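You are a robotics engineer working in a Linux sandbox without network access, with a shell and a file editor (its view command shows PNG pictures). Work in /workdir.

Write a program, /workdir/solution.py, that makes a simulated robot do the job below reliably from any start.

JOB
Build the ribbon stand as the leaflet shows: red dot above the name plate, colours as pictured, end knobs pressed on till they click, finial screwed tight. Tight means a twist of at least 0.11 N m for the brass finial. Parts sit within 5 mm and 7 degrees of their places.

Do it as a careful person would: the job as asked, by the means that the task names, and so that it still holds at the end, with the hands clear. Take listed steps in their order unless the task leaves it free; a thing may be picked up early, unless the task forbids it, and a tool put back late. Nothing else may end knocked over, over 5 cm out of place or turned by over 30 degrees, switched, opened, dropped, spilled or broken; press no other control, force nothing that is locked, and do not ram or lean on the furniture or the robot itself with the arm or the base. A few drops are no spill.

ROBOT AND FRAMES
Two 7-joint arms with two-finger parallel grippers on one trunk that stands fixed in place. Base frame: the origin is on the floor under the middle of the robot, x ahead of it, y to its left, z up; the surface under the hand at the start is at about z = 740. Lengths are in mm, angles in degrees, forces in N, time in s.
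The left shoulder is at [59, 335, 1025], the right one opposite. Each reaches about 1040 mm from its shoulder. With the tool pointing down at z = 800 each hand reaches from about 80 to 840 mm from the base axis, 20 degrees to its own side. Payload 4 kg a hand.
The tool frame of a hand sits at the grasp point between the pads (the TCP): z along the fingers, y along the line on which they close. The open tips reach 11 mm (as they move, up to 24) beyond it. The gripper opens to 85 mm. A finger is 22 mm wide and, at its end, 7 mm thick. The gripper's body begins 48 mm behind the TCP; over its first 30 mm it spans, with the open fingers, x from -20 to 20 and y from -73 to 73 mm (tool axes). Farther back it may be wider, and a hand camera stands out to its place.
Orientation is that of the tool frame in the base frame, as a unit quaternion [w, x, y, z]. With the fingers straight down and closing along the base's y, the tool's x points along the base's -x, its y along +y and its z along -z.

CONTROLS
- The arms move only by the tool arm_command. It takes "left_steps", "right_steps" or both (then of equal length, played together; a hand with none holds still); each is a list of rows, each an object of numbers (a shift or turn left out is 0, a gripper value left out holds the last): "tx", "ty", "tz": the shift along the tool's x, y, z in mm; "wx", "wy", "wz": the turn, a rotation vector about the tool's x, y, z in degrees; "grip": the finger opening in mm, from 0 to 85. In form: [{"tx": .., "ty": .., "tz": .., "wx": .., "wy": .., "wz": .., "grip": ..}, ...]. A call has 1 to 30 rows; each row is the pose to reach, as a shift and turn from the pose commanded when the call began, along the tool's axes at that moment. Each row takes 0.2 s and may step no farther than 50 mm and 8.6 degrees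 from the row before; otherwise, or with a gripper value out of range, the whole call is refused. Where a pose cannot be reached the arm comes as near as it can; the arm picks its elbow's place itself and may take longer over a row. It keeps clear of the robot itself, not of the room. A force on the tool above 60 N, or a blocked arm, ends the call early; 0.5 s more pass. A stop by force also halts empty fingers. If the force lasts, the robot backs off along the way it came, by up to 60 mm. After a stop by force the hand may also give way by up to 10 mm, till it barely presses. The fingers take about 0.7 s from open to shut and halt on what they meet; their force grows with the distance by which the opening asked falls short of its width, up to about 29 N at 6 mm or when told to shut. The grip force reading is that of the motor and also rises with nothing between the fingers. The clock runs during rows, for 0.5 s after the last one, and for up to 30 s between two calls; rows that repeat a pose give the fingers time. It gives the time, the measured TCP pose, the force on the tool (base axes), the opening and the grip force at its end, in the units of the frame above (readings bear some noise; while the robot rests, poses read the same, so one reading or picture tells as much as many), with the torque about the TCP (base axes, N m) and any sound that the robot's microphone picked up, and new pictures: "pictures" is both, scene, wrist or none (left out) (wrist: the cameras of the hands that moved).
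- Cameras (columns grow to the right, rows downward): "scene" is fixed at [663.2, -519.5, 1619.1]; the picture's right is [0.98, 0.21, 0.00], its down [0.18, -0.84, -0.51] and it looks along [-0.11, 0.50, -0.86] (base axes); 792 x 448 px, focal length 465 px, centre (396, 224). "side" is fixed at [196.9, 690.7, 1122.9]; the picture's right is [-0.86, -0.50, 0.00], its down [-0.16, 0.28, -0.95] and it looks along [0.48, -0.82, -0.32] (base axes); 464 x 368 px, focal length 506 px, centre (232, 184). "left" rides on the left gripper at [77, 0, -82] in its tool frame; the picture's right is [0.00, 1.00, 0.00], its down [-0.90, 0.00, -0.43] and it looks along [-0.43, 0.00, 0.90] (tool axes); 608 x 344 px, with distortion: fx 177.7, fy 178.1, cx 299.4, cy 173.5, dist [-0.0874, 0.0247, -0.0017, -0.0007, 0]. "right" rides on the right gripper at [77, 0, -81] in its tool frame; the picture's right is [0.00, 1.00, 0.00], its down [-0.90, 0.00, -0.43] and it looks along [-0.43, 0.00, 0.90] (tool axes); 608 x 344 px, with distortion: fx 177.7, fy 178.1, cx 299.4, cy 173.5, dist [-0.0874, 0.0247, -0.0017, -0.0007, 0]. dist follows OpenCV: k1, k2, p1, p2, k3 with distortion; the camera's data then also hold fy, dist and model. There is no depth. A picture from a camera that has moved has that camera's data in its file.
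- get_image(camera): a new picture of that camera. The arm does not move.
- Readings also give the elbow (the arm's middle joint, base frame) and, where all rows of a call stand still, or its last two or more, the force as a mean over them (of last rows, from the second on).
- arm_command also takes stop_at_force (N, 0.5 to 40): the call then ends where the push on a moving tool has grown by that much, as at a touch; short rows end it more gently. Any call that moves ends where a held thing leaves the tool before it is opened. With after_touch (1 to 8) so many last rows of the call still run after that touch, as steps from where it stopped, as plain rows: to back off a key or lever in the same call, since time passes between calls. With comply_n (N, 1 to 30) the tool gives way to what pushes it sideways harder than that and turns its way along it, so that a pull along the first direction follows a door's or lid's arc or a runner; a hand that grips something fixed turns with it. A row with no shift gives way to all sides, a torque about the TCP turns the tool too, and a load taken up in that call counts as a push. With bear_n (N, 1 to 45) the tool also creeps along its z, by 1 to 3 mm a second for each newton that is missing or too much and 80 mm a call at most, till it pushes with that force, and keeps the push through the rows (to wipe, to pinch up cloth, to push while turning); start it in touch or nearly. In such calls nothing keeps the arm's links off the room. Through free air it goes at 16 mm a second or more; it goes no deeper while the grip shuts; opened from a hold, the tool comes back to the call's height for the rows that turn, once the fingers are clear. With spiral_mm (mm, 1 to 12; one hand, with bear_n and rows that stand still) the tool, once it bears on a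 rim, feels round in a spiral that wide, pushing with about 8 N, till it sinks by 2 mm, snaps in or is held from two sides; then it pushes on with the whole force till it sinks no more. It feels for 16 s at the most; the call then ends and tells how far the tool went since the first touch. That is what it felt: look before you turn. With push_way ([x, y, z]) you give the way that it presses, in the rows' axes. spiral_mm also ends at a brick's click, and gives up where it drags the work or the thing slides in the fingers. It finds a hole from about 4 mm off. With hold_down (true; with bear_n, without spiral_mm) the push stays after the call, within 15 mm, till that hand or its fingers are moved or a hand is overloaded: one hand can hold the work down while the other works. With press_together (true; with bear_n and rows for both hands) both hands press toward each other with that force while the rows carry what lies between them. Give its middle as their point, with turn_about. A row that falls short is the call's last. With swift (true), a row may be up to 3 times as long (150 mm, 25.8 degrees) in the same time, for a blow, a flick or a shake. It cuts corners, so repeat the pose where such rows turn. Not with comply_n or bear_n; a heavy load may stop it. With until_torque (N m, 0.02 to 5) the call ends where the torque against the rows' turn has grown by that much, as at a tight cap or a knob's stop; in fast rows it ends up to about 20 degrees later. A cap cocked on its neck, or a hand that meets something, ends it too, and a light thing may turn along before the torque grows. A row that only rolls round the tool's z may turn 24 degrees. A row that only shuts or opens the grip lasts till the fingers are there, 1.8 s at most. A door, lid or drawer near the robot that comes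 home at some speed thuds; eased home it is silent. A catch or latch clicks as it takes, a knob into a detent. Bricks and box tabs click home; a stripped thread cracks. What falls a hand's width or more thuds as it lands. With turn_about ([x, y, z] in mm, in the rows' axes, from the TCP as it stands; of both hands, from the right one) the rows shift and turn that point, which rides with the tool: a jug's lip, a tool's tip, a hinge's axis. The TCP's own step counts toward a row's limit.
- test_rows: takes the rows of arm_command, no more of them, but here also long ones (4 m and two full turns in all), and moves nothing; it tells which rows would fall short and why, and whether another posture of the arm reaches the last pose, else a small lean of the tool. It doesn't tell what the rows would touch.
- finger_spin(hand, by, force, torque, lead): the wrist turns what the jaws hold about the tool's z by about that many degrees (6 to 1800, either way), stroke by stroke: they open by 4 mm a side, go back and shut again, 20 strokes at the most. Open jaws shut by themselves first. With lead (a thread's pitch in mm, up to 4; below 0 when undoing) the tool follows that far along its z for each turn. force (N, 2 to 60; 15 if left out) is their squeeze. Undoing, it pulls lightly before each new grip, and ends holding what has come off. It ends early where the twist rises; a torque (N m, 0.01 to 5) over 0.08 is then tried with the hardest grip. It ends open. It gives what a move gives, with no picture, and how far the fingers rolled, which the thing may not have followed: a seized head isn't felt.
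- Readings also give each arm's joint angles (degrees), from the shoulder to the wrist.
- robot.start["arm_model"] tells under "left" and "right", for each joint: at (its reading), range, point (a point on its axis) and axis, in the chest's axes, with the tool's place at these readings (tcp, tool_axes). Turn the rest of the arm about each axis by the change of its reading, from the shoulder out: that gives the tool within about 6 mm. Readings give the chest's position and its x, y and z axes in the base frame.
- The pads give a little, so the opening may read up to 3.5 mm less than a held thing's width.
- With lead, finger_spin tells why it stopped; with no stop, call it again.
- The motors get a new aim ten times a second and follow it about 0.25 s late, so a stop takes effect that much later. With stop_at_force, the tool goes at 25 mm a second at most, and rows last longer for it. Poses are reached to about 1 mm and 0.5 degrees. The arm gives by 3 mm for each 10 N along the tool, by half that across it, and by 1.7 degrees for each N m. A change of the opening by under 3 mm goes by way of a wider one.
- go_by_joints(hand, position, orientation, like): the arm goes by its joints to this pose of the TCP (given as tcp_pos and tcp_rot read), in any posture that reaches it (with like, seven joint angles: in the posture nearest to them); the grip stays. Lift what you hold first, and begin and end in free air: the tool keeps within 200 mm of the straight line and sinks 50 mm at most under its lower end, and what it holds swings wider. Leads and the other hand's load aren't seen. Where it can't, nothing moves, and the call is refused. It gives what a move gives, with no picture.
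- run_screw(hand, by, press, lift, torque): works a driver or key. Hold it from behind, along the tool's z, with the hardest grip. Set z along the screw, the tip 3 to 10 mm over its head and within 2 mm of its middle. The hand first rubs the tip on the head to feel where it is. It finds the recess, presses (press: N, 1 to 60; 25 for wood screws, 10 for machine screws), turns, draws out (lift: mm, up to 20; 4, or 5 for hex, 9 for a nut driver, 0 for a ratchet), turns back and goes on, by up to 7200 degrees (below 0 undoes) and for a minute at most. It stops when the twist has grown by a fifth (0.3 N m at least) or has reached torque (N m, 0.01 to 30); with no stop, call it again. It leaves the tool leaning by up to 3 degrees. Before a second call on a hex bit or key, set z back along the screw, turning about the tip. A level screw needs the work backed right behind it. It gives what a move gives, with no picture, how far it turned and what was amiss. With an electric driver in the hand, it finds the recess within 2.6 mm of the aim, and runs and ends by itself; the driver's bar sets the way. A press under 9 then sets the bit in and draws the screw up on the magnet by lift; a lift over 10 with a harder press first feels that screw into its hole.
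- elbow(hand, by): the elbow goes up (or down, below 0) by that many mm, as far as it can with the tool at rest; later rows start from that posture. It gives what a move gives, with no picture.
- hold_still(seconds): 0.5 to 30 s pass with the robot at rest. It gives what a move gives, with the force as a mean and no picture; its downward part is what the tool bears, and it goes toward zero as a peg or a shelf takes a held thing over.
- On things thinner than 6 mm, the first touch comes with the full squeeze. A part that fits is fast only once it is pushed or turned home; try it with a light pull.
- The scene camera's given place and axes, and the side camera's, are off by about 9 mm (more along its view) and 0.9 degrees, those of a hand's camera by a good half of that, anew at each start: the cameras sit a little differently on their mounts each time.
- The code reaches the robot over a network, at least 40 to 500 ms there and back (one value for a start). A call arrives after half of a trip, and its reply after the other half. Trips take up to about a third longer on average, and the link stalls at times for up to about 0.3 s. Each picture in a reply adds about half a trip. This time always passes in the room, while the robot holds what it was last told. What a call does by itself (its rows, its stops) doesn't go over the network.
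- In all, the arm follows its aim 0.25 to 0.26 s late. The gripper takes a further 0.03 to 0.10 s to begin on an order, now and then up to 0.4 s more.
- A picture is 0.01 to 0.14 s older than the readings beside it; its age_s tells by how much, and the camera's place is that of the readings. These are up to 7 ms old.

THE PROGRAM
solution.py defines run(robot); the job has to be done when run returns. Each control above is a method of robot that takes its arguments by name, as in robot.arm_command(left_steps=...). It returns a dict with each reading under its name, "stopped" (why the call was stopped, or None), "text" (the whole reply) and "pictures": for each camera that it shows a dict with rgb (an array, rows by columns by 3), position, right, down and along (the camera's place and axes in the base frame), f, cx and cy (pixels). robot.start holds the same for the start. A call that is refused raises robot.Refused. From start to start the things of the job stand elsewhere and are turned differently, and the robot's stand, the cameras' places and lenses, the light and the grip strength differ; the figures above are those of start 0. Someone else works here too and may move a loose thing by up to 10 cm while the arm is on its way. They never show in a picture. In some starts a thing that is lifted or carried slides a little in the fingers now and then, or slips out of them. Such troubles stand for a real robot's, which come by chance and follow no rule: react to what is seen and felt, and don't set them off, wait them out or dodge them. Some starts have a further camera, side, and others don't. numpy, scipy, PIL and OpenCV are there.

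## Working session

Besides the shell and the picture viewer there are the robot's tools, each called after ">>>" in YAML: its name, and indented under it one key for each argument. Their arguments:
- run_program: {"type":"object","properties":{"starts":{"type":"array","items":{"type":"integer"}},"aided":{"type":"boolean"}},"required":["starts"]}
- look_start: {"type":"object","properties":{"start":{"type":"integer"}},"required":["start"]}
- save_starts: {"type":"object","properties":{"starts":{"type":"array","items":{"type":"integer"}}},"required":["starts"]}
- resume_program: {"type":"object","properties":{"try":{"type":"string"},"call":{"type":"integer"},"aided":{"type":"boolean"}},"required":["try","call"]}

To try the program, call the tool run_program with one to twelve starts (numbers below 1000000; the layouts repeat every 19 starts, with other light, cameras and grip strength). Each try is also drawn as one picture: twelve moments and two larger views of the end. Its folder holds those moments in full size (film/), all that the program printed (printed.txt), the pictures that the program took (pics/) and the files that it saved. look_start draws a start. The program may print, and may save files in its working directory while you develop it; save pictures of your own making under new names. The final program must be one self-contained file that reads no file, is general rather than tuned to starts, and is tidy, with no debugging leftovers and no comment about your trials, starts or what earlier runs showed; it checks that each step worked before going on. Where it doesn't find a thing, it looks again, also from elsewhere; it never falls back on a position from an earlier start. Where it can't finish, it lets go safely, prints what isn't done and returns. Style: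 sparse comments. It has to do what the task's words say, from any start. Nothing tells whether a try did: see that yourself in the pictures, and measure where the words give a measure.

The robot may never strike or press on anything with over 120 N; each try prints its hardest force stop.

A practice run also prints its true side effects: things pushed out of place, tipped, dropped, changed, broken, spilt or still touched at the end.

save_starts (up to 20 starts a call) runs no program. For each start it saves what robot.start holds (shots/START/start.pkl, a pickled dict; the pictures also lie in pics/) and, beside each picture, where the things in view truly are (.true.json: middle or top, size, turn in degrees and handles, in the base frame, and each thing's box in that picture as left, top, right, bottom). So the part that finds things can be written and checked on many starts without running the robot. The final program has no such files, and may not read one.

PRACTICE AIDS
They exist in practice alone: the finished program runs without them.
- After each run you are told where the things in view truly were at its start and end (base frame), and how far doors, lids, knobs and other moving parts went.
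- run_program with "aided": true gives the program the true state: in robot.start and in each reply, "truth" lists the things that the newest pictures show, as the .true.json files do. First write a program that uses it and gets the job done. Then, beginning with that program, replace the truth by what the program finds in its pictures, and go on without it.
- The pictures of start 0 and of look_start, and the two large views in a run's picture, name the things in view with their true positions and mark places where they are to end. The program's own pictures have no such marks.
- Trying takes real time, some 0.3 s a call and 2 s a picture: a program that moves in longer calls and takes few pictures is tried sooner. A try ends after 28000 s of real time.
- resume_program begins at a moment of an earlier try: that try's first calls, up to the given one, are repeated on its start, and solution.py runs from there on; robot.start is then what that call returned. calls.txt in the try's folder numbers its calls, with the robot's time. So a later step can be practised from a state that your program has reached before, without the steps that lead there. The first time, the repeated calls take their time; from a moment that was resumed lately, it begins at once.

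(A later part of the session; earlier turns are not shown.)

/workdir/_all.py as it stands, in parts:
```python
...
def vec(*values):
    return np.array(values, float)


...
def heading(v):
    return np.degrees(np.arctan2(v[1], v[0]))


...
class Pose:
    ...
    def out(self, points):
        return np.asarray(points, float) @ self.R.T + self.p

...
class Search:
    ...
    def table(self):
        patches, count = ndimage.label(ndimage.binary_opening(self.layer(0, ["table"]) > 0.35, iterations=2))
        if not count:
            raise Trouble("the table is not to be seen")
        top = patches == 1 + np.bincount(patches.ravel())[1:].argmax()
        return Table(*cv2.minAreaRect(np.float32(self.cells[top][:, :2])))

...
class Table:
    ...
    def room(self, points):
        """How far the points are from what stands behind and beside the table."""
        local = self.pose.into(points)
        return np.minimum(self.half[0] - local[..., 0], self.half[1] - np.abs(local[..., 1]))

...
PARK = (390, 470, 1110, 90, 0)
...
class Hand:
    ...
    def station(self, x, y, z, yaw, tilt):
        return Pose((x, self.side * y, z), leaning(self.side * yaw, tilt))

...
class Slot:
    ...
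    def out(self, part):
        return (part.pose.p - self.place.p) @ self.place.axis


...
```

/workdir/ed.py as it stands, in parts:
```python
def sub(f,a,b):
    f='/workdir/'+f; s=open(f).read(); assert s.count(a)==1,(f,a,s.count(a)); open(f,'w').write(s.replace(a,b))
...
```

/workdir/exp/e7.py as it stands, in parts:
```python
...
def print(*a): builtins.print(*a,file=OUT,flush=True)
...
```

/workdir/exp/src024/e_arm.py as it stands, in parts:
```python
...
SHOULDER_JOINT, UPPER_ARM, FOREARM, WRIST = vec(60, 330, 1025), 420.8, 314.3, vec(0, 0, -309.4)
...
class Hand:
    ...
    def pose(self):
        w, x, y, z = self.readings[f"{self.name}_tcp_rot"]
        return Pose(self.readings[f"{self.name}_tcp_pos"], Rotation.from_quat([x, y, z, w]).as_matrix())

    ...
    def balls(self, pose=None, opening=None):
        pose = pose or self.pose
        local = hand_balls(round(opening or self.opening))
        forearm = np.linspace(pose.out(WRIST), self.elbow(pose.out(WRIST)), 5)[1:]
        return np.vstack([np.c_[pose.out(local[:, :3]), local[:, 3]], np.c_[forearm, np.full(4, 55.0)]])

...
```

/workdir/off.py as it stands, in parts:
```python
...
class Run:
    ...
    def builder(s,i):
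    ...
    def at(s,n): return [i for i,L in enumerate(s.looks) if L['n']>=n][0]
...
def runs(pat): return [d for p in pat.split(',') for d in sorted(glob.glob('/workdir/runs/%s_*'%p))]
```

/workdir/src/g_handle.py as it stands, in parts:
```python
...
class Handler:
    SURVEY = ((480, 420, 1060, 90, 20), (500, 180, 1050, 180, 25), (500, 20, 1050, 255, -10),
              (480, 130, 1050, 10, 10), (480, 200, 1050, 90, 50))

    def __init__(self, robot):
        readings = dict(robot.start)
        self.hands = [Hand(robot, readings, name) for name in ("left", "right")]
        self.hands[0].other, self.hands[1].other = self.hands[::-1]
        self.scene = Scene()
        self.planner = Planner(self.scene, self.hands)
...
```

```bash
cd /workdir && sed -n 1,150p src/e_arm.py
```

```text
# ---------------------------------------------------------------- the arms

SHOULDER_JOINT, UPPER_ARM, FOREARM, WRIST = vec(60, 330, 1025), 420.8, 314.3, vec(0, 0, -309.4)
JOINT_MIDDLE, JOINT_SPAN = vec(0, 52, 0, 77, 0, 62, 0), vec(160, 48, 160, 62, 160, 49, 162)
ELBOW_OUT, ELBOW_SLACK, ELBOW_DRIFT = 12.0, 60.0, 9.0
HEAVY_REACH = 560.0
CAMERA = vec(77, 0, -82)
PARK = (390, 470, 1110, 90, 0)
STRIDE = vec(1, 1, 1, 4, 5, 2)


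def about_z_y(first, second):
    return turn(first * Z) @ turn(second * Y)


def bearing(v):
    return heading(v), np.degrees(np.arctan2(np.hypot(v[0], v[1]), v[2]))


def paced(poses, mm, degrees, eased=True):
    """Poses along a path, at most so far apart."""
    spans = [max(1e-6, *np.divide(a.apart(b), (mm, degrees))) for a, b in zip(poses, poses[1:])]
    marks = np.cumsum([0] + spans)
    counts = np.arange(1, np.ceil(marks[-1]) + (3 if eased else 1))
    speeds = np.minimum(np.minimum(counts, counts[::-1]), 3 if eased else 1)
    places = np.interp(np.cumsum(speeds) / speeds.sum() * marks[-1], marks, np.arange(len(poses)))
    legs = np.minimum(places.astype(int), len(spans) - 1)
    return [poses[k].toward(poses[k + 1], place - k) for k, place in zip(legs, places)]


class Hand:
    def __init__(self, robot, readings, name):
        self.robot, self.readings, self.name = robot, readings, name
        self.side = 1 if name == "left" else -1
        self.mirror = np.diag([1.0, self.side, 1.0])
        self.mount, self.other = Mount(), None
        self.aim, self.load, self.hold, self.width = self.pose, None, None, 0.0
        self.asked, self.slid, self.sounds = 85.0, 0.0, ""

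    @property
    def pose(self):
        w, x, y, z = self.readings[f"{self.name}_tcp_rot"]
        return Pose(self.readings[f"{self.name}_tcp_pos"], Rotation.from_quat([x, y, z, w]).as_matrix())

    @property
    def opening(self):
        return min(float(self.readings[f"{self.name}_grip_width"]), 85.0)

    @property
    def force(self):
        return vec(*self.readings[f"{self.name}_contact_force"])

    @property
    def wound_up(self):
        """Whether the shoulder has swung through the upright, which leaves its joints little range."""
        return self.readings[f"{self.name}_joint angles"][1] < 0

    def station(self, x, y, z, yaw, tilt):
        return Pose((x, self.side * y, z), leaning(self.side * yaw, tilt))

    def elbow(self, wrist):
        """Where the elbow is kept for a place of the wrist: high and a little outward."""
        reach = self.mirror @ wrist - SHOULDER_JOINT
        length, way = norm(reach), unit(reach)
        along = min((UPPER_ARM ** 2 - FOREARM ** 2 + length ** 2) / (2 * length), UPPER_ARM)
        up = unit(across(Z, way))
        aside = np.sqrt(UPPER_ARM ** 2 - along ** 2) * (cos(ELBOW_OUT) * up + sin(ELBOW_OUT) * cross(up, way))
        return self.mirror @ (SHOULDER_JOINT + along * way + aside)

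    def forearm(self, wrist):
        """The first four joint angles and the forearm's axes, as of a left arm."""
        elbow = self.elbow(wrist)
        q1, q2 = bearing(self.mirror @ elbow - SHOULDER_JOINT)
        axes = about_z_y(q1, q2)
        q3, q4 = bearing(self.mirror @ (wrist - elbow) @ axes)
        return (-q1, q2, q3, q4), axes @ about_z_y(q3, q4)

    def joints(self, pose):
        angles, axes = self.forearm(pose.out(WRIST))
        rest = axes.T @ self.mirror @ pose.R @ self.mirror
        return vec(*angles, *bearing(rest[:, 2]), -heading(rest[2]))

    def stance(self, pose):
        """The wrist's place and its three joint angles."""
        return np.r_[pose.out(WRIST), self.joints(pose)[4:]]

    def pose_of(self, stance):
        R = self.forearm(stance[:3])[1] @ about_z_y(*stance[3:5]) @ turn((stance[5] + 180) * Z)
        return Pose(stance[:3], self.mirror @ R @ self.mirror) @ Pose(-WRIST)

    def strain(self, pose):
        """0 with all joints in the middle of their ranges, 1 with one of them near its end."""
        return np.max(np.abs(self.joints(pose) - JOINT_MIDDLE) / JOINT_SPAN)

    def lever(self, pose):
        """How far out from the shoulder the weight of the hand and a heavy load hangs."""
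        return norm((self.mirror @ pose.out(0.6 * WRIST) - SHOULDER_JOINT)[:2])

    def balls(self, pose=None, opening=None):
        pose = pose or self.pose
        local = hand_balls(round(opening or self.opening))
        forearm = np.linspace(pose.out(WRIST), self.elbow(pose.out(WRIST)), 5)[1:]
        return np.vstack([np.c_[pose.out(local[:, :3]), local[:, 3]], np.c_[forearm, np.full(4, 55.0)]])

    def call(self, control, **arguments):
        try:
            reply = getattr(self.robot, control)(**arguments)
        except self.robot.Refused as refusal:
            raise Trouble(f"the {self.name} arm cannot do that: {refusal}") from None
        self.readings.update(reply)
        self.sounds += " ".join(row for row in reply["text"].splitlines() if "heard" in row)
        return reply

    def act(self, aim, control, **arguments):
        """Makes a move that should end at the aim; tells why it stopped, if it did."""
        stopped = self.call(control, **arguments)["stopped"]
        astray = stopped or max(aim.apart(self.pose)) > 2
        self.aim = self.pose if astray else aim.toward(self.pose, 0.5)
        self.check_load()
        return stopped

    def check_load(self):
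        if self.load:
            self.load.pose = self.pose @ self.hold
            if self.opening < max(0.4 * self.width, self.asked + 1.2):
                load, self.load = self.load, None
                raise Dropped(load, "slipped out of the fingers")

    def tool_for(self, goal, like):
        """The tool pose nearest to like that brings the held part to the goal."""
        if not self.load.shape.round:
            return goal @ self.hold.inverse()
        R = swing(like.R @ self.hold.axis, goal.axis) @ like.R
        return Pose(goal.p - R @ self.hold.p, R)

    def follow(self, poses, **options):
        for first in range(0, len(poses), 30):
            batch = poses[first:first + 30]
            steps = [self.aim.inverse() @ pose for pose in batch]
            rows = [dict(zip(("tx", "ty", "tz", "wx", "wy", "wz"), map(float, [*step.p, *turn_of(step.R)])))
                    for step in steps]
            stopped = self.act(batch[-1], "arm_command", **{f"{self.name}_steps": rows}, **options)
            if stopped:
                return stopped
        return None

    def move(self, *poses, mm=40):
        stopped = self.follow(paced([self.aim, *poses], mm, 7))
        if stopped or max(self.pose.apart(poses[-1])) > 10:
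            raise Trouble(f"the {self.name} hand did not get through ({stopped or 'out of reach'})")
```

```bash
cd /workdir && cat > t.py <<'E'
from off import *
R=Run('027_start12')
for k in range(78,84):
    name,a,rep=R.calls[k][:3]
    print(k+1,name,rep.get('right_elbow'),rep.get('right_joint angles'),rep.get('right_tcp_pos'),[l for l in rep['text'].splitlines() if 'leant' in l])
i=R.at(78); b=R.builder(i); S=b.scene; print(S.table.pose.p,S.table.half,heading(S.table.pose.R[:,0]))
h=b.hands[1]; h.readings.update(R.calls[81][2]); B=h.balls(); r=S.table.room(B[:,:3])-B[:,3]; print(h.pose.out(WRIST),r.min(),B[r.argmin()], S.table.room(vec(*h.readings['right_elbow'])))
print(R.calls[81][1])
E
python3 t.py; cat el5.py; grep -l "leant" runs/02*/dev.txt; sed -n 150,192p src/e_arm.py
```

```text
79 arm_command [91.0, -376.5, 1441.1] [-49.0, 7.9, -30.1, 87.2, 3.8, 86.2, 108.6] [389.3, -468.6, 1110.6] []
80 arm_command [91.0, -376.5, 1441.1] [-49.0, 7.9, -30.1, 87.2, 3.8, 86.2, 108.6] [389.2, -468.7, 1110.6] []
81 arm_command [186.9, -460.9, 1402.7] [-44.6, 26.4, -30.8, 71.6, -3.9, 90.9, 105.7] [487.7, -445.4, 1085.7] []
82 arm_command [194.8, -468.2, 1399.2] [-44.2, 27.5, -31.0, 69.7, -4.4, 91.8, 105.5] [495.4, -443.9, 1088.3] ['the right forearm leant on something, up to 23 N']
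83 arm_command [90.8, -378.8, 1443.1] [-48.2, 8.1, -29.2, 87.3, 3.9, 85.7, 109.2] [391.2, -470.8, 1109.0] []
84 arm_command [90.8, -378.8, 1443.1] [-48.1, 8.2, -29.2, 87.2, 3.9, 85.8, 109.1] [391.6, -470.6, 1108.7] []
[586.  70. 740.] [346. 646.] 0.0
[ 497.05 -544.86 1380.76] -33.05424051754278 [ 497.06 -545.05 1381.33   64.  ] 107.7999389648437
{'right_steps': [{'tx': 0.44353212024942934, 'ty': 3.9353990278934248, 'tz': -0.3052193839826032, 'wx': -0.10914841295921612, 'wy': 0.5252670182576915, 'wz': -0.08095751355087513}, {'tx': 1.3305963607482454, 'ty': 11.806197083680217, 'tz': -0.9156581519482643, 'wx': -0.32744523887764854, 'wy': 1.5758010547730734, 'wz': -0.24287254065262542}, {'tx': 1.7741284809976747, 'ty': 15.741596111573585, 'tz': -1.2208775359308675, 'wx': -0.4365936518368648, 'wy': 2.1010680730307647, 'wz': -0.32383005420350064}]}
import glob,pickle,sys,numpy as np
import solution as S
for d in sorted(sum(([x[:-8] for x in glob.glob('runs/%s_*/log.pkl'%a)] for a in sys.argv[1].split(',')),[])):
    c,l=pickle.load(open(d+'/log.pkl','rb'))
    R={};out=[];st={}
    for n,(name,k,r) in enumerate(c,1):
        R.update(r)
        h=k.get('hand') or ('left' if 'left_steps' in k else 'right' if 'right_steps' in k else None)
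        if not h: continue
        q=R[h+'_joint angles']; H=S.Hand(None,R,h)
        s=('S' if q[1]<-2 else '')+('W' if q[5]<-2 else '')+('L' if max(abs(q[i]) for i in(0,2,4,6))>172 else '')
        if 'out of reach' in r['text']: out.append('%d%s!!'%(n,h[0]))
        if s.strip('L')!=st.get(h,''): out.append('%d%s:%s'%(n,h[0],s or '-'))
        st[h]=s.strip('L')
    if out: print(d[5:],' '.join(out)[:170])
runs/027_start12/dev.txt
            raise Trouble(f"the {self.name} hand did not get through ({stopped or 'out of reach'})")

    def shift(self, by, mm=15):
        self.move(self.aim.shifted(by), mm=mm)

    def feel(self, pose, force, mm, **options):
        """Goes on slowly till it meets with that force; tells whether it did."""
        mm = max(mm, norm(pose.p - self.aim.p) / 29)
        return bool(self.follow(paced([self.aim, pose], mm, 2, False), stop_at_force=force, **options))

    def slide(self, by, force):
        """Feels its way straight on, giving way to the sides."""
        return self.feel(self.aim.shifted(by), force, 1.5, comply_n=1)

    def wiggle(self, way):
        """Circles while it bears lightly along the way, then gives way to what pushes from the side."""
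        aside = 2.3 * swing(Z, way)[:, 0]
        poses = [self.aim.shifted(turn(phase * way) @ aside) for phase in range(0, 1080, 45)]
        self.follow(poses + 4 * [self.aim], bear_n=3, push_way=(way @ self.aim.R).tolist())
        self.shift(np.clip(0.35 * across(self.force, way), -2, 2) - way)

    def grip(self, opening):
        self.asked = opening
        self.act(self.aim, "arm_command", **{f"{self.name}_steps": [{"grip": float(opening)}, {}]})

    def let_go(self, opening):
        self.load = None
        self.grip(min(opening, 85))

    def spin(self, by, **options):
        return self.act(self.aim, "finger_spin", hand=self.name, by=by, force=20, lead=1 if by > 0 else -1, **options)

    def go_by_joints(self, pose):
        x, y, z, w = map(float, Rotation.from_matrix(pose.R).as_quat())
        self.act(pose, "go_by_joints", hand=self.name, position=pose.p.tolist(), orientation=[w, x, y, z],
                 like=self.joints(pose).tolist())

    def raise_elbow(self):
        off = self.elbow(self.pose.out(WRIST)) - self.readings[f"{self.name}_elbow"]
        if norm(off) > ELBOW_SLACK and off[2] > 10:
            self.act(self.aim, "elbow", hand=self.name, by=float(off[2]))

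    def look(self):
```

```bash
cd /workdir && cat > wall.py <<'E'
from off import *
seen={}
for d in runs(sys.argv[1]):
    R=Run(d); b=R.builder(12); T=b.scene.table; L=int(d.split('start')[1])%19
    def room(h,p): B=h.balls(p,85); return (T.room(B[:,:3])-B[:,3]).min()
    worst=(999,)
    rd=dict(b.hands[0].readings)
    for n,(name,a,rep) in enumerate(R.calls,1):
        b.hands[0].readings.update(rep)
        for h in b.hands:
            if h.name+'_steps' in a or a.get('hand')==h.name: worst=min(worst,(round(room(h,h.pose)),n,h.name[0]))
    if L not in seen or worst[0]<seen[L][0][0]:
        seen[L]=(worst,'y %d..%d x<%d yaw %.0f'%(T.pose.p[1]-T.half[1],T.pose.p[1]+T.half[1],T.pose.p[0]+T.half[0],heading(T.pose.R[:,0])),[int(min(room(h,h.station(*s)) for h in b.hands)) for s in (PARK,)+b.SURVEY])
for L in sorted(seen): print(L,*seen[L])
E
python3 wall.py 020,022,023; cat cover.py | head -30
```

```text
0 (32, 6, 'l') y -667..619 x<1031 yaw 0 [78, 29, 206, 304, 270, 118]
1 (34, 29, 'r') y -624..668 x<936 yaw 0 [83, 33, 210, 308, 274, 122]
2 (31, 7, 'l') y -680..620 x<1036 yaw 0 [79, 29, 206, 304, 270, 118]
3 (-24, 6, 'l') y -728..568 x<936 yaw 0 [27, -22, 154, 252, 218, 66]
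4 (35, 28, 'r') y -623..671 x<982 yaw 0 [83, 34, 212, 309, 276, 123]
5 (34, 28, 'r') y -623..672 x<934 yaw 0 [83, 34, 212, 309, 275, 122]
6 (-10, 28, 'r') y -579..719 x<984 yaw 0 [38, -10, 166, 264, 230, 78]
7 (33, 27, 'r') y -624..673 x<934 yaw -0 [82, 33, 209, 307, 273, 122]
8 (-15, 29, 'r') y -576..716 x<984 yaw 0 [35, -14, 162, 260, 226, 74]
9 (33, 29, 'r') y -624..668 x<984 yaw 0 [83, 33, 210, 308, 274, 122]
10 (29, 28, 'r') y -619..671 x<983 yaw 0 [78, 29, 206, 304, 270, 118]
11 (-45, 96, 'l') y -724..572 x<884 yaw 0 [31, -18, 158, 256, 222, 70]
12 (-18, 27, 'r') y -572..720 x<936 yaw 0 [31, -18, 158, 256, 222, 70]
13 (-15, 28, 'r') y -575..719 x<983 yaw 0 [34, -14, 162, 260, 226, 74]
14 (29, 6, 'l') y -672..620 x<884 yaw 0 [79, 29, 206, 304, 270, 118]
15 (37, 28, 'r') y -627..667 x<987 yaw 0 [86, 37, 214, 312, 278, 126]
16 (28, 280, 'r') y -619..667 x<1031 yaw 0 [78, 29, 206, 304, 270, 118]
17 (31, 7, 'l') y -675..619 x<984 yaw 0 [78, 29, 206, 304, 270, 118]
18 (-18, 7, 'l') y -719..569 x<1034 yaw -0 [30, -19, 158, 255, 222, 69]
from off import *
k=int(sys.argv[1]); rng=np.random.default_rng(k); res=collections.Counter(); bad=[]
for d in (runs('013')+['/workdir/runs/016_start%d'%s for s in(1,3,9,12,16,13)])[k::2]:
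    R=Run(d); seen=set()
    for i,(who,slot) in R.who.items():
        if who!='mount' or slot in seen or slot in('foot','post'): continue
        seen.add(slot); b=R.builder(i); H=[h for h in b.hands if h.load]
        if not H: continue
        part=H[0].load; H[0].load=None; S=b.scene; j=max(j for j in R.who if j<i and R.who[j][0]=='pick_up')
        a=vec(*R.looks[j]['readings'][H[0].name+'_tcp_pos']); e=part.middle; others=S.besides(part)
        for rep in range(2):
          for _ in range(50):
            p=(a+rng.random()*(e-a)+rng.normal(0,55,3))*(1,1,0); sh=part.shape
            lying=rng.random()<{ARM:1,FINIAL:1,KNOB:.5,SPOOL:.35}[sh]
            rest=[r for r in sh.rests if (abs(r.axis[2])<.9)==lying][-1]
            part.pose=Pose(p,turn(rng.uniform(0,360)*Z))@rest; g=ground(part.middle,others)
            if g not in(0,12,30): continue
            part.pose=part.pose.shifted(g*Z)
            gap=lambda:min(o.distance(part.balls[:,:3]+(.6*Z)).min() for o in others)
            if gap()<0 or S.table.inside(p)<10: continue
            if lying and g==0 and sh is not FINIAL:
                step=2*cross(part.pose.axis,Z)
                for _ in range(int(rng.exponential(25))):
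                    part.pose=part.pose.shifted(step)
                    if gap()<0 or S.table.inside(part.middle)<10: part.pose=part.pose.shifted(-step); break
            break
          std=any(b.planner.visit_costs(h,g_,part,part.pose,Z).min()<np.inf for g_ in GRIPS[sh] for h in b.hands)
          r='std' if std else 'ext' if b.planner.extraction(part) else 'NONE'; res[sh.name,r]+=1
          if r=='NONE':
              f=b.foot.part; bad.append((d,i,sh.name,part.pose.p,part.pose.R)); print(d[-8:],sh.name,(part.middle-f.pose.p).round(),part.pose.axis.round(1),str(min(others,key=lambda o:o.distance(part.middle))),'leaf %.0f'%S.one(LEAFLET).distance(part.middle))
```

```bash
cd /workdir && python3 - <<'E'
from ed import sub
sub('src/g_handle.py','(480, 420, 1060, 90, 20)','(480, 390, 1060, 90, 12)')
E
sh build.sh; python3 wall.py 020 | awk '{print $1, $10,$11,$12}' | tr '\n' ';'; sh r.sh mock.py | cut -c1-40 | tr '\n' ';'; sh build.sh dev 0.15
```

```text
1935 solution.py
0 [78, 101, 206,;1 [83, 105, 210,;2 [79, 101, 206,;3 [27, 50, 154,;4 [83, 106, 212,;5 [84, 107, 213,;7 [82, 105, 209,;11 [31, 53, 158,;12 [34, 57, 162,;13 [34, 57, 162,;14 [78, 101, 206,;16 [78, 101, 206,;0 OK cpu 14 sim 922 calls 361 pics 89 Rf;2 OK cpu 12 sim 888 calls 344 pics 86 Lp;4 OK cpu 13 sim 928 calls 364 pics 89 Lf;6 OK cpu 14 sim 949 calls 369 pics 89 Lf;8 OK cpu 15 sim 961 calls 373 pics 86 Rp;10 OK cpu 13 sim 923 calls 359 pics 89 L;12 OK cpu 12 sim 912 calls 353 pics 86 L;14 OK cpu 12 sim 941 calls 353 pics 86 L;16 OK cpu 13 sim 902 calls 350 pics 86 L;1 OK cpu 12 sim 922 calls 356 pics 89 Lf;3 OK cpu 11 sim 958 calls 377 pics 89 Rp;5 OK cpu 14 sim 964 calls 372 pics 89 Lf;7 OK cpu 14 sim 914 calls 358 pics 89 Lf;9 OK cpu 12 sim 902 calls 349 pics 86 Lp;11 OK cpu 11 sim 898 calls 348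 pics 86 L;13 OK cpu 12 sim 933 calls 366 pics 89 L;15 OK cpu 13 sim 936 calls 364 pics 89 R;17 OK cpu 12 sim 923 calls 358 pics 89 L;2044 solution.py
```

>>> run_program:
  starts: [3,6,8,11,12,13,18,16]
  aided: true

```text
start 3: the program ran to its end; ended at 1925 s after 760 calls; force stops 0; side effects: ribbon knob on the floor; picture: runs/028_start3/film.png
truly, at the start (base frame, mm): iron foot middle [525.0, 1.0, 761.0], turned 89.0 degrees; wooden post middle [327.0, 150.0, 848.0], turned 112.0 degrees; spool arm middle [421.0, 227.0, 789.0], turned -83.0 degrees; small red ribbon spool middle [300.0, -246.0, 755.0], turned -86.0 degrees; spool arm middle [430.0, 158.0, 789.0], turned -83.0 degrees; small gold ribbon spool middle [587.0, -513.0, 755.0], turned -171.0 degrees; spool arm middle [490.0, 237.0, 789.0], turned -83.0 degrees; small blue ribbon spool middle [565.0, -270.0, 755.0], turned 87.0 degrees; spool arm middle [499.0, 167.0, 789.0], turned -83.0 degrees; small pink ribbon spool middle [501.0, -431.0, 755.0], turned -156.0 degrees; brass finial middle [421.0, -383.0, 758.0], turned -133.0 degrees; end knob middle [330.0, 82.0, 750.0], turned 42.0 degrees; end knob middle [378.0, 17.0, 750.0], turned -60.0 degrees; end knob middle [371.0, -199.0, 750.0], turned 153.0 degrees; end knob middle [445.0, -211.0, 750.0], turned 130.0 degrees; arm holder middle [460.0, 197.0, 755.0], turned -83.0 degrees
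truly, at the end (base frame, mm): iron foot middle [525.0, 1.0, 761.0], turned 89.0 degrees; wooden post middle [525.0, 1.0, 860.0], turned 89.0 degrees; spool arm middle [525.0, 32.0, 933.0], turned -141.0 degrees; small red ribbon spool middle [525.0, -39.0, 818.0], turned 180.0 degrees; spool arm middle [525.0, -31.0, 819.0], turned -171.0 degrees; small gold ribbon spool middle [525.0, 41.0, 854.0], turned -179.0 degrees; spool arm middle [525.0, 32.0, 855.0], turned -9.0 degrees; small blue ribbon spool middle [525.0, -39.0, 896.0], turned 6.0 degrees; spool arm middle [525.0, -31.0, 897.0], turned -180.0 degrees; small pink ribbon spool middle [526.0, 41.0, 932.0], turned 179.0 degrees; brass finial middle [525.0, 1.0, 975.0], turned 47.0 degrees; end knob middle [334.0, 141.0, 14.0], turned -151.0 degrees; end knob middle [378.0, 17.0, 750.0], turned -60.0 degrees; end knob middle [524.0, -72.0, 818.0], turned 6.0 degrees; end knob middle [446.0, -210.0, 750.0], turned 130.0 degrees; arm holder middle [460.0, 198.0, 755.0], turned -82.0 degrees
At the arm for the blue spool: the arm slipped out of the fingers.
At the arm for the blue spool: the arm slipped out of the fingers.
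At the arm for the red spool: the arm slipped out of the fingers.
At the red spool: the red spool slipped out of the fingers.
At the pink spool: the pink spool slipped out of the fingers.
At the knob for the gold spool: the knob slipped out of the fingers.
At the knob for the gold spool: the knob slipped out of the fingers.
At the knob for the gold spool: the right hand did not get through (out of reach).
At the knob for the gold spool: the right hand did not get through (out of reach).
At the knob for the gold spool: the right arm cannot do that: 400.39025578519204 is not a number from -400 to 400.
At the knob for the gold spool: the right arm cannot do that: 400.39025578519204 is not a number from -400 to 400.
At the knob for the gold spool: the right arm cannot do that: 400.39025578519204 is not a number from -400 to 400.
At the knob for the gold spool: the right arm cannot do that: 400.39025578519204 is not a number from -400 to 400.
While leaving: the right arm cannot do that: 400.39025578519204 is not a number from -400 to 400.
While leaving: the right arm cannot do that: 400.39025578519204 is not a number from -400 to 400.
While leaving: the right arm cannot do that: 400.39025578519204 is not a number from -400 to 400.
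Not done: knob for the gold spool, knob for the blue spool, knob for the pink spool.
calls 760 clock 1923 cpu 104

start 6: the program ran to its end; ended at 2034 s after 839 calls; force stops 0; side effects: none; picture: runs/028_start6/film.png
truly, at the start (base frame, mm): iron foot middle [467.0, 35.0, 761.0], turned 1.0 degrees; wooden post middle [539.0, 374.0, 848.0], turned 86.0 degrees; spool arm middle [381.0, 321.0, 789.0], turned -85.0 degrees; small red ribbon spool middle [448.0, -204.0, 755.0], turned 101.0 degrees; spool arm middle [387.0, 252.0, 789.0], turned -85.0 degrees; small gold ribbon spool middle [619.0, -21.0, 755.0], turned -74.0 degrees; spool arm middle [450.0, 328.0, 789.0], turned -85.0 degrees; small blue ribbon spool middle [652.0, -166.0, 755.0], turned -142.0 degrees; spool arm middle [457.0, 258.0, 789.0], turned -85.0 degrees; small pink ribbon spool middle [586.0, -342.0, 755.0], turned -142.0 degrees; brass finial middle [478.0, -120.0, 758.0], turned -97.0 degrees; end knob middle [392.0, 410.0, 750.0], turned -165.0 degrees; end knob middle [623.0, 209.0, 750.0], turned -100.0 degrees; end knob middle [459.0, 126.0, 750.0], turned -87.0 degrees; end knob middle [528.0, -116.0, 750.0], turned -179.0 degrees; arm holder middle [419.0, 290.0, 755.0], turned -85.0 degrees
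truly, at the end (base frame, mm): iron foot middle [507.0, 14.0, 761.0], turned 90.0 degrees; wooden post middle [507.0, 14.0, 860.0], turned 90.0 degrees; spool arm middle [507.0, 46.0, 933.0], turned -9.0 degrees; small red ribbon spool middle [448.0, -204.0, 755.0], turned 101.0 degrees; spool arm middle [507.0, -17.0, 897.0], turned 180.0 degrees; small gold ribbon spool middle [619.0, -21.0, 755.0], turned -74.0 degrees; spool arm middle [507.0, 45.0, 855.0], turned -9.0 degrees; small blue ribbon spool middle [652.0, -166.0, 755.0], turned -142.0 degrees; spool arm middle [412.0, 202.0, 748.0], turned -118.0 degrees; small pink ribbon spool middle [586.0, -342.0, 755.0], turned -142.0 degrees; brass finial middle [507.0, 14.0, 975.0], turned 159.0 degrees; end knob middle [392.0, 410.0, 750.0], turned -165.0 degrees; end knob middle [623.0, 209.0, 750.0], turned -100.0 degrees; end knob middle [459.0, 126.0, 750.0], turned -87.0 degrees; end knob middle [528.0, -116.0, 750.0], turned -179.0 degrees; arm holder middle [418.0, 290.0, 755.0], turned -85.0 degrees
At the arm for the red spool: the arm slipped out of the fingers.
At the arm for the red spool: the arm cannot be brought by either hand.
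At the arm for the red spool: the arm cannot be brought by either hand.
At the arm for the red spool: the arm cannot be brought by either hand.
At the arm for the red spool: the arm cannot be brought by either hand.
At the arm for the red spool: the arm cannot be brought by either hand.
At the arm for the red spool: the arm cannot be brought by either hand.
At the arm for the red spool: no such part is to be seen.
Not done: arm for the red spool, red spool, gold spool, blue spool, pink spool, knob for the red spool, knob for the gold spool, knob for the blue spool, knob for the pink spool.
calls 839 clock 2034 cpu 145

start 8: the program ran to its end; ended at 1471 s after 564 calls; force stops 0; side effects: none; picture: runs/028_start8/film.png
truly, at the start (base frame, mm): iron foot middle [432.0, -142.0, 761.0], turned 80.0 degrees; wooden post middle [357.0, 140.0, 848.0], turned 30.0 degrees; spool arm middle [455.0, 316.0, 789.0], turned -57.0 degrees; small red ribbon spool middle [561.0, -117.0, 755.0], turned 152.0 degrees; spool arm middle [493.0, 257.0, 789.0], turned -57.0 degrees; small gold ribbon spool middle [598.0, -344.0, 755.0], turned -174.0 degrees; spool arm middle [514.0, 354.0, 789.0], turned -57.0 degrees; small blue ribbon spool middle [590.0, -11.0, 755.0], turned 100.0 degrees; spool arm middle [552.0, 296.0, 789.0], turned -57.0 degrees; small pink ribbon spool middle [387.0, -340.0, 755.0], turned 147.0 degrees; brass finial middle [547.0, -258.0, 758.0], turned -102.0 degrees; end knob middle [361.0, 200.0, 750.0], turned 84.0 degrees; end knob middle [542.0, 63.0, 750.0], turned 25.0 degrees; end knob middle [491.0, 128.0, 750.0], turned -69.0 degrees; end knob middle [430.0, 8.0, 750.0], turned 95.0 degrees; arm holder middle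 [504.0, 306.0, 755.0], turned -57.0 degrees
truly, at the end (base frame, mm): iron foot middle [432.0, -142.0, 761.0], turned 80.0 degrees; wooden post middle [433.0, -142.0, 860.0], turned 80.0 degrees; spool arm middle [438.0, -112.0, 933.0], turned 180.0 degrees; small red ribbon spool middle [426.0, -181.0, 818.0], turned -4.0 degrees; spool arm middle [427.0, -173.0, 897.0], turned -9.0 degrees; small gold ribbon spool middle [440.0, -103.0, 854.0], turned -10.0 degrees; spool arm middle [438.0, -112.0, 855.0], turned 180.0 degrees; small blue ribbon spool middle [426.0, -181.0, 896.0], turned 145.0 degrees; spool arm middle [427.0, -173.0, 819.0], turned 180.0 degrees; small pink ribbon spool middle [439.0, -104.0, 932.0], turned 75.0 degrees; brass finial middle [433.0, -142.0, 975.0], turned 24.0 degrees; end knob middle [446.0, -71.0, 854.0], turned -6.0 degrees; end knob middle [420.0, -214.0, 896.0], turned 171.0 degrees; end knob middle [445.0, -71.0, 932.0], turned 175.0 degrees; end knob middle [420.0, -214.0, 818.0], turned -12.0 degrees; arm holder middle [503.0, 305.0, 755.0], turned -56.0 degrees
At the arm for the blue spool: the arm slipped out of the fingers.
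At the knob for the blue spool: the knob slipped out of the fingers.
The ribbon stand is built.
calls 564 clock 1470 cpu 61

start 11: the program ran to its end; ended at 1388 s after 577 calls; force stops 0; side effects: none; picture: runs/028_start11/film.png
truly, at the start (base frame, mm): iron foot middle [530.0, 13.0, 761.0], turned 96.0 degrees; wooden post middle [542.0, 184.0, 848.0], turned -51.0 degrees; spool arm middle [332.0, 109.0, 789.0], turned -88.0 degrees; small red ribbon spool middle [639.0, -401.0, 755.0], turned 171.0 degrees; spool arm middle [334.0, 39.0, 789.0], turned -88.0 degrees; small gold ribbon spool middle [400.0, -150.0, 755.0], turned -12.0 degrees; spool arm middle [402.0, 111.0, 789.0], turned -88.0 degrees; small blue ribbon spool middle [527.0, -231.0, 755.0], turned -4.0 degrees; spool arm middle [404.0, 41.0, 789.0], turned -88.0 degrees; small pink ribbon spool middle [524.0, -383.0, 755.0], turned -120.0 degrees; brass finial middle [314.0, -366.0, 758.0], turned 15.0 degrees; end knob middle [245.0, 102.0, 750.0], turned -6.0 degrees; end knob middle [425.0, -65.0, 750.0], turned 81.0 degrees; end knob middle [278.0, -159.0, 750.0], turned -126.0 degrees; end knob middle [368.0, -226.0, 750.0], turned 162.0 degrees; arm holder middle [368.0, 75.0, 755.0], turned -88.0 degrees
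truly, at the end (base frame, mm): iron foot middle [530.0, 13.0, 761.0], turned 96.0 degrees; wooden post middle [530.0, 13.0, 860.0], turned 96.0 degrees; spool arm middle [527.0, 44.0, 933.0], turned -174.0 degrees; small red ribbon spool middle [534.0, -27.0, 818.0], turned 5.0 degrees; spool arm middle [533.0, -18.0, 897.0], turned 5.0 degrees; small gold ribbon spool middle [526.0, 52.0, 854.0], turned -176.0 degrees; spool arm middle [527.0, 44.0, 855.0], turned -165.0 degrees; small blue ribbon spool middle [533.0, -27.0, 896.0], turned -175.0 degrees; spool arm middle [533.0, -18.0, 819.0], turned -4.0 degrees; small pink ribbon spool middle [526.0, 52.0, 932.0], turned 5.0 degrees; brass finial middle [530.0, 13.0, 975.0], turned -63.0 degrees; end knob middle [523.0, 85.0, 854.0], turned 168.0 degrees; end knob middle [522.0, 85.0, 932.0], turned -174.0 degrees; end knob middle [537.0, -60.0, 896.0], turned 6.0 degrees; end knob middle [537.0, -60.0, 818.0], turned 8.0 degrees
At the post: the post slipped out of the fingers.
At the finial: the finial slipped out of the fingers.
The ribbon stand is built.
calls 577 clock 1388 cpu 73

start 12: the program ran to its end; ended at 1535 s after 631 calls; force stops 0; side effects: none; picture: runs/028_start12/film.png
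truly, at the start (base frame, mm): iron foot middle [440.0, 118.0, 761.0], turned -88.0 degrees; wooden post middle [660.0, 353.0, 848.0], turned -33.0 degrees; spool arm middle [343.0, 366.0, 789.0], turned -76.0 degrees; small red ribbon spool middle [693.0, -281.0, 755.0], turned -52.0 degrees; spool arm middle [360.0, 299.0, 789.0], turned -76.0 degrees; small gold ribbon spool middle [510.0, -202.0, 755.0], turned 117.0 degrees; spool arm middle [410.0, 384.0, 789.0], turned -76.0 degrees; small blue ribbon spool middle [611.0, 164.0, 755.0], turned -133.0 degrees; spool arm middle [428.0, 316.0, 789.0], turned -76.0 degrees; small pink ribbon spool middle [419.0, -196.0, 755.0], turned -120.0 degrees; brass finial middle [512.0, -34.0, 758.0], turned -48.0 degrees; end knob middle [325.0, 151.0, 750.0], turned 151.0 degrees; end knob middle [337.0, 97.0, 750.0], turned -97.0 degrees; end knob middle [408.0, -68.0, 750.0], turned -60.0 degrees; end knob middle [531.0, -101.0, 750.0], turned 101.0 degrees; arm holder middle [385.0, 341.0, 755.0], turned -76.0 degrees
truly, at the end (base frame, mm): iron foot middle [440.0, 118.0, 761.0], turned -88.0 degrees; wooden post middle [440.0, 117.0, 860.0], turned -88.0 degrees; spool arm middle [439.0, 149.0, 897.0], turned -8.0 degrees; small red ribbon spool middle [439.0, 157.0, 818.0], turned -176.0 degrees; spool arm middle [441.0, 86.0, 933.0], turned -179.0 degrees; small gold ribbon spool middle [441.0, 77.0, 854.0], turned 176.0 degrees; spool arm middle [439.0, 149.0, 819.0], turned -8.0 degrees; small blue ribbon spool middle [439.0, 157.0, 896.0], turned 0.0 degrees; spool arm middle [441.0, 86.0, 855.0], turned -178.0 degrees; small pink ribbon spool middle [441.0, 79.0, 932.0], turned 0.0 degrees; brass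 finial middle [440.0, 117.0, 975.0], turned -16.0 degrees; end knob middle [438.0, 190.0, 818.0], turned 2.0 degrees; end knob middle [438.0, 190.0, 896.0], turned -173.0 degrees; end knob middle [442.0, 45.0, 854.0], turned -6.0 degrees; end knob middle [442.0, 45.0, 932.0], turned -5.0 degrees; arm holder middle [384.0, 341.0, 755.0], turned -74.0 degrees
At the post: the post slipped out of the fingers.
At the red spool: the red spool is not where it was.
At the knob for the pink spool: the knob slipped out of the fingers.
The ribbon stand is built.
calls 631 clock 1534 cpu 79

start 13: the program ran to its end; ended at 1337 s after 513 calls; force stops 0; side effects: none; picture: runs/028_start13/film.png
truly, at the start (base frame, mm): iron foot middle [562.0, 151.0, 761.0], turned -13.0 degrees; wooden post middle [740.0, 349.0, 848.0], turned -104.0 degrees; spool arm middle [490.0, 346.0, 789.0], turned -85.0 degrees; small red ribbon spool middle [533.0, -385.0, 755.0], turned 12.0 degrees; spool arm middle [497.0, 277.0, 789.0], turned -85.0 degrees; small gold ribbon spool middle [502.0, -201.0, 755.0], turned 128.0 degrees; spool arm middle [560.0, 353.0, 789.0], turned -85.0 degrees; small blue ribbon spool middle [395.0, -154.0, 755.0], turned -76.0 degrees; spool arm middle [567.0, 283.0, 789.0], turned -85.0 degrees; small pink ribbon spool middle [630.0, -55.0, 755.0], turned 31.0 degrees; brass finial middle [584.0, -246.0, 758.0], turned -110.0 degrees; end knob middle [445.0, 208.0, 750.0], turned -82.0 degrees; end knob middle [413.0, 93.0, 750.0], turned -97.0 degrees; end knob middle [418.0, 23.0, 750.0], turned 49.0 degrees; end knob middle [583.0, -149.0, 750.0], turned 64.0 degrees; arm holder middle [529.0, 315.0, 755.0], turned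 -85.0 degrees
truly, at the end (base frame, mm): iron foot middle [562.0, 70.0, 761.0], turned -90.0 degrees; wooden post middle [562.0, 69.0, 860.0], turned -90.0 degrees; spool arm middle [562.0, 101.0, 897.0], turned -9.0 degrees; small red ribbon spool middle [562.0, 109.0, 818.0], turned -180.0 degrees; spool arm middle [562.0, 38.0, 933.0], turned -9.0 degrees; small gold ribbon spool middle [562.0, 29.0, 854.0], turned 3.0 degrees; spool arm middle [562.0, 101.0, 819.0], turned -3.0 degrees; small blue ribbon spool middle [562.0, 109.0, 896.0], turned -178.0 degrees; spool arm middle [562.0, 38.0, 855.0], turned -179.0 degrees; small pink ribbon spool middle [562.0, 30.0, 932.0], turned 2.0 degrees; brass finial middle [562.0, 69.0, 975.0], turned 11.0 degrees; end knob middle [562.0, 142.0, 818.0], turned -178.0 degrees; end knob middle [562.0, 142.0, 896.0], turned -175.0 degrees; end knob middle [562.0, -3.0, 932.0], turned 179.0 degrees; end knob middle [562.0, -3.0, 854.0], turned 176.0 degrees; arm holder middle [528.0, 315.0, 755.0], turned -84.0 degrees
At the pink spool: the pink spool slipped out of the fingers.
The ribbon stand is built.
calls 513 clock 1337 cpu 56

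start 18: the program ran to its end; ended at 1980 s after 763 calls; force stops 0; side effects: ribbon spool on the floor; picture: runs/028_start18/film.png
truly, at the start (base frame, mm): iron foot middle [516.0, -42.0, 761.0], turned 14.0 degrees; wooden post middle [742.0, 270.0, 848.0], turned 80.0 degrees; spool arm middle [488.0, 204.0, 789.0], turned -55.0 degrees; small red ribbon spool middle [812.0, -364.0, 755.0], turned 51.0 degrees; spool arm middle [528.0, 146.0, 789.0], turned -55.0 degrees; small gold ribbon spool middle [444.0, -433.0, 755.0], turned 175.0 degrees; spool arm middle [545.0, 244.0, 789.0], turned -55.0 degrees; small blue ribbon spool middle [695.0, -212.0, 755.0], turned -159.0 degrees; spool arm middle [585.0, 187.0, 789.0], turned -55.0 degrees; small pink ribbon spool middle [629.0, -380.0, 755.0], turned 27.0 degrees; brass finial middle [484.0, -185.0, 758.0], turned -139.0 degrees; end knob middle [689.0, 81.0, 750.0], turned 148.0 degrees; end knob middle [393.0, 43.0, 750.0], turned -71.0 degrees; end knob middle [389.0, -137.0, 750.0], turned -162.0 degrees; end knob middle [665.0, -133.0, 750.0], turned 94.0 degrees; arm holder middle [536.0, 195.0, 755.0], turned -55.0 degrees
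truly, at the end (base frame, mm): iron foot middle [516.0, -20.0, 761.0], turned 90.0 degrees; wooden post middle [515.0, -20.0, 860.0], turned 89.0 degrees; spool arm middle [516.0, 12.0, 933.0], turned 180.0 degrees; small red ribbon spool middle [515.0, -60.0, 818.0], turned -2.0 degrees; spool arm middle [515.0, -51.0, 897.0], turned 177.0 degrees; small gold ribbon spool middle [272.0, -124.0, 15.0], turned -107.0 degrees; spool arm middle [516.0, 11.0, 855.0], turned -172.0 degrees; small blue ribbon spool middle [695.0, -212.0, 755.0], turned -159.0 degrees; spool arm middle [515.0, -51.0, 819.0], turned -178.0 degrees; small pink ribbon spool middle [629.0, -380.0, 755.0], turned 27.0 degrees; brass finial middle [515.0, -20.0, 975.0], turned -4.0 degrees; end knob middle [689.0, 81.0, 750.0], turned 148.0 degrees; end knob middle [393.0, 43.0, 750.0], turned -71.0 degrees; end knob middle [389.0, -137.0, 750.0], turned -162.0 degrees; end knob middle [665.0, -133.0, 750.0], turned 94.0 degrees
At the post: the post slipped out of the fingers.
At the red spool: the red spool slipped out of the fingers.
At the gold spool: the gold spool slipped out of the fingers.
At the gold spool: no such part is to be seen.
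At the gold spool: no such part is to be seen.
At the gold spool: no such part is to be seen.
At the gold spool: no such part is to be seen.
At the gold spool: no such part is to be seen.
At the gold spool: no such part is to be seen.
Traceback (most recent call last):
  File "solution.py", line 2030, in build
    try: old_build(b)
         ~~~~~~~~~^^^
  File "solution.py", line 1894, in build
    self.recover(trouble)
    ~~~~~~~~~~~~^^^^^^^^^
  File "solution.py", line 1913, in recover
    self.review(trouble.thing)
    ~~~~~~~~~~~^^^^^^^^^^^^^^^
  File "solution.py", line 1485, in review
    if self.refind(thing, views):
       ~~~~~~~~~~~^^^^^^^^^^^^^^
  File "solution.py", line 2004, in w
    r = old(self, *a, **k)
  File "solution.py", line 1457, in refind
    for found in scene.hunt(shape, views, others)[:3]:
                 ~~~~~~~~~~^^^^^^^^^^^^^^^^^^^^^^
  File "solution.py", line 820, in hunt
    sightings += self.sightings(search, shape, shape.rests, others, 3 if base else 6)
                 ~~~~~~~~~~~~~~^^^^^^^^^^^^^^^^^^^^^^^^^^^^^^^^^^^^^^^^^^^^^^^^^^^^^^
  File "solution.py", line 801, in sightings
    return [(tint, settle(seed, rests, search.views, others))
                   ~~~~~~^^^^^^^^^^^^^^^^^^^^^^^^^^^^^^^^^^^
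  File "solution.py", line 615, in settle
    return likeliest(twins, best_views(best, views, others, 8), others, (4, 3, 2, 1.5))
  File "solution.py", line 566, in likeliest
    return max(options, key=lambda option: merit(option, views, others))
ValueError: max() iterable argument is empty
Stopped: max() iterable argument is empty.
Not done: gold spool, blue spool, pink spool, knob for the red spool, knob for the gold spool, knob for the blue spool, knob for the pink spool.
calls 763 clock 1980 cpu 212

start 16: the program ran to its end; ended at 1354 s after 564 calls; force stops 0; side effects: none; picture: runs/028_start16/film.png
truly, at the start (base frame, mm): iron foot middle [597.0, -23.0, 761.0], turned 97.0 degrees; wooden post middle [784.0, 253.0, 848.0], turned 77.0 degrees; spool arm middle [523.0, 334.0, 789.0], turned -79.0 degrees; small red ribbon spool middle [466.0, -374.0, 755.0], turned 113.0 degrees; spool arm middle [537.0, 266.0, 789.0], turned -79.0 degrees; small gold ribbon spool middle [623.0, -164.0, 755.0], turned 8.0 degrees; spool arm middle [592.0, 348.0, 789.0], turned -79.0 degrees; small blue ribbon spool middle [607.0, -272.0, 755.0], turned 72.0 degrees; spool arm middle [606.0, 279.0, 789.0], turned -79.0 degrees; small pink ribbon spool middle [483.0, -250.0, 755.0], turned -75.0 degrees; brass finial middle [650.0, -380.0, 758.0], turned -130.0 degrees; end knob middle [463.0, 401.0, 750.0], turned -117.0 degrees; end knob middle [404.0, 28.0, 750.0], turned -83.0 degrees; end knob middle [473.0, -132.0, 750.0], turned 93.0 degrees; end knob middle [707.0, -50.0, 750.0], turned -127.0 degrees; arm holder middle [564.0, 307.0, 755.0], turned -79.0 degrees
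truly, at the end (base frame, mm): iron foot middle [597.0, -23.0, 761.0], turned 97.0 degrees; wooden post middle [598.0, -23.0, 860.0], turned 97.0 degrees; spool arm middle [594.0, 8.0, 933.0], turned -3.0 degrees; small red ribbon spool middle [603.0, -63.0, 818.0], turned 10.0 degrees; spool arm middle [602.0, -53.0, 897.0], turned -163.0 degrees; small gold ribbon spool middle [593.0, 18.0, 854.0], turned -71.0 degrees; spool arm middle [594.0, 8.0, 855.0], turned -3.0 degrees; small blue ribbon spool middle [603.0, -62.0, 896.0], turned -173.0 degrees; spool arm middle [602.0, -53.0, 819.0], turned -171.0 degrees; small pink ribbon spool middle [593.0, 17.0, 932.0], turned -170.0 degrees; brass finial middle [598.0, -23.0, 975.0], turned -172.0 degrees; end knob middle [589.0, 50.0, 854.0], turned 5.0 degrees; end knob middle [607.0, -95.0, 896.0], turned -3.0 degrees; end knob middle [607.0, -95.0, 818.0], turned 178.0 degrees; end knob middle [589.0, 50.0, 932.0], turned 4.0 degrees; arm holder middle [564.0, 307.0, 755.0], turned -78.0 degrees
At the finial: the finial slipped out of the fingers.
At the blue spool: the blue spool slipped out of the fingers.
At the knob for the blue spool: the knob was not between the fingers.
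The ribbon stand is built.
calls 564 clock 1354 cpu 66
```

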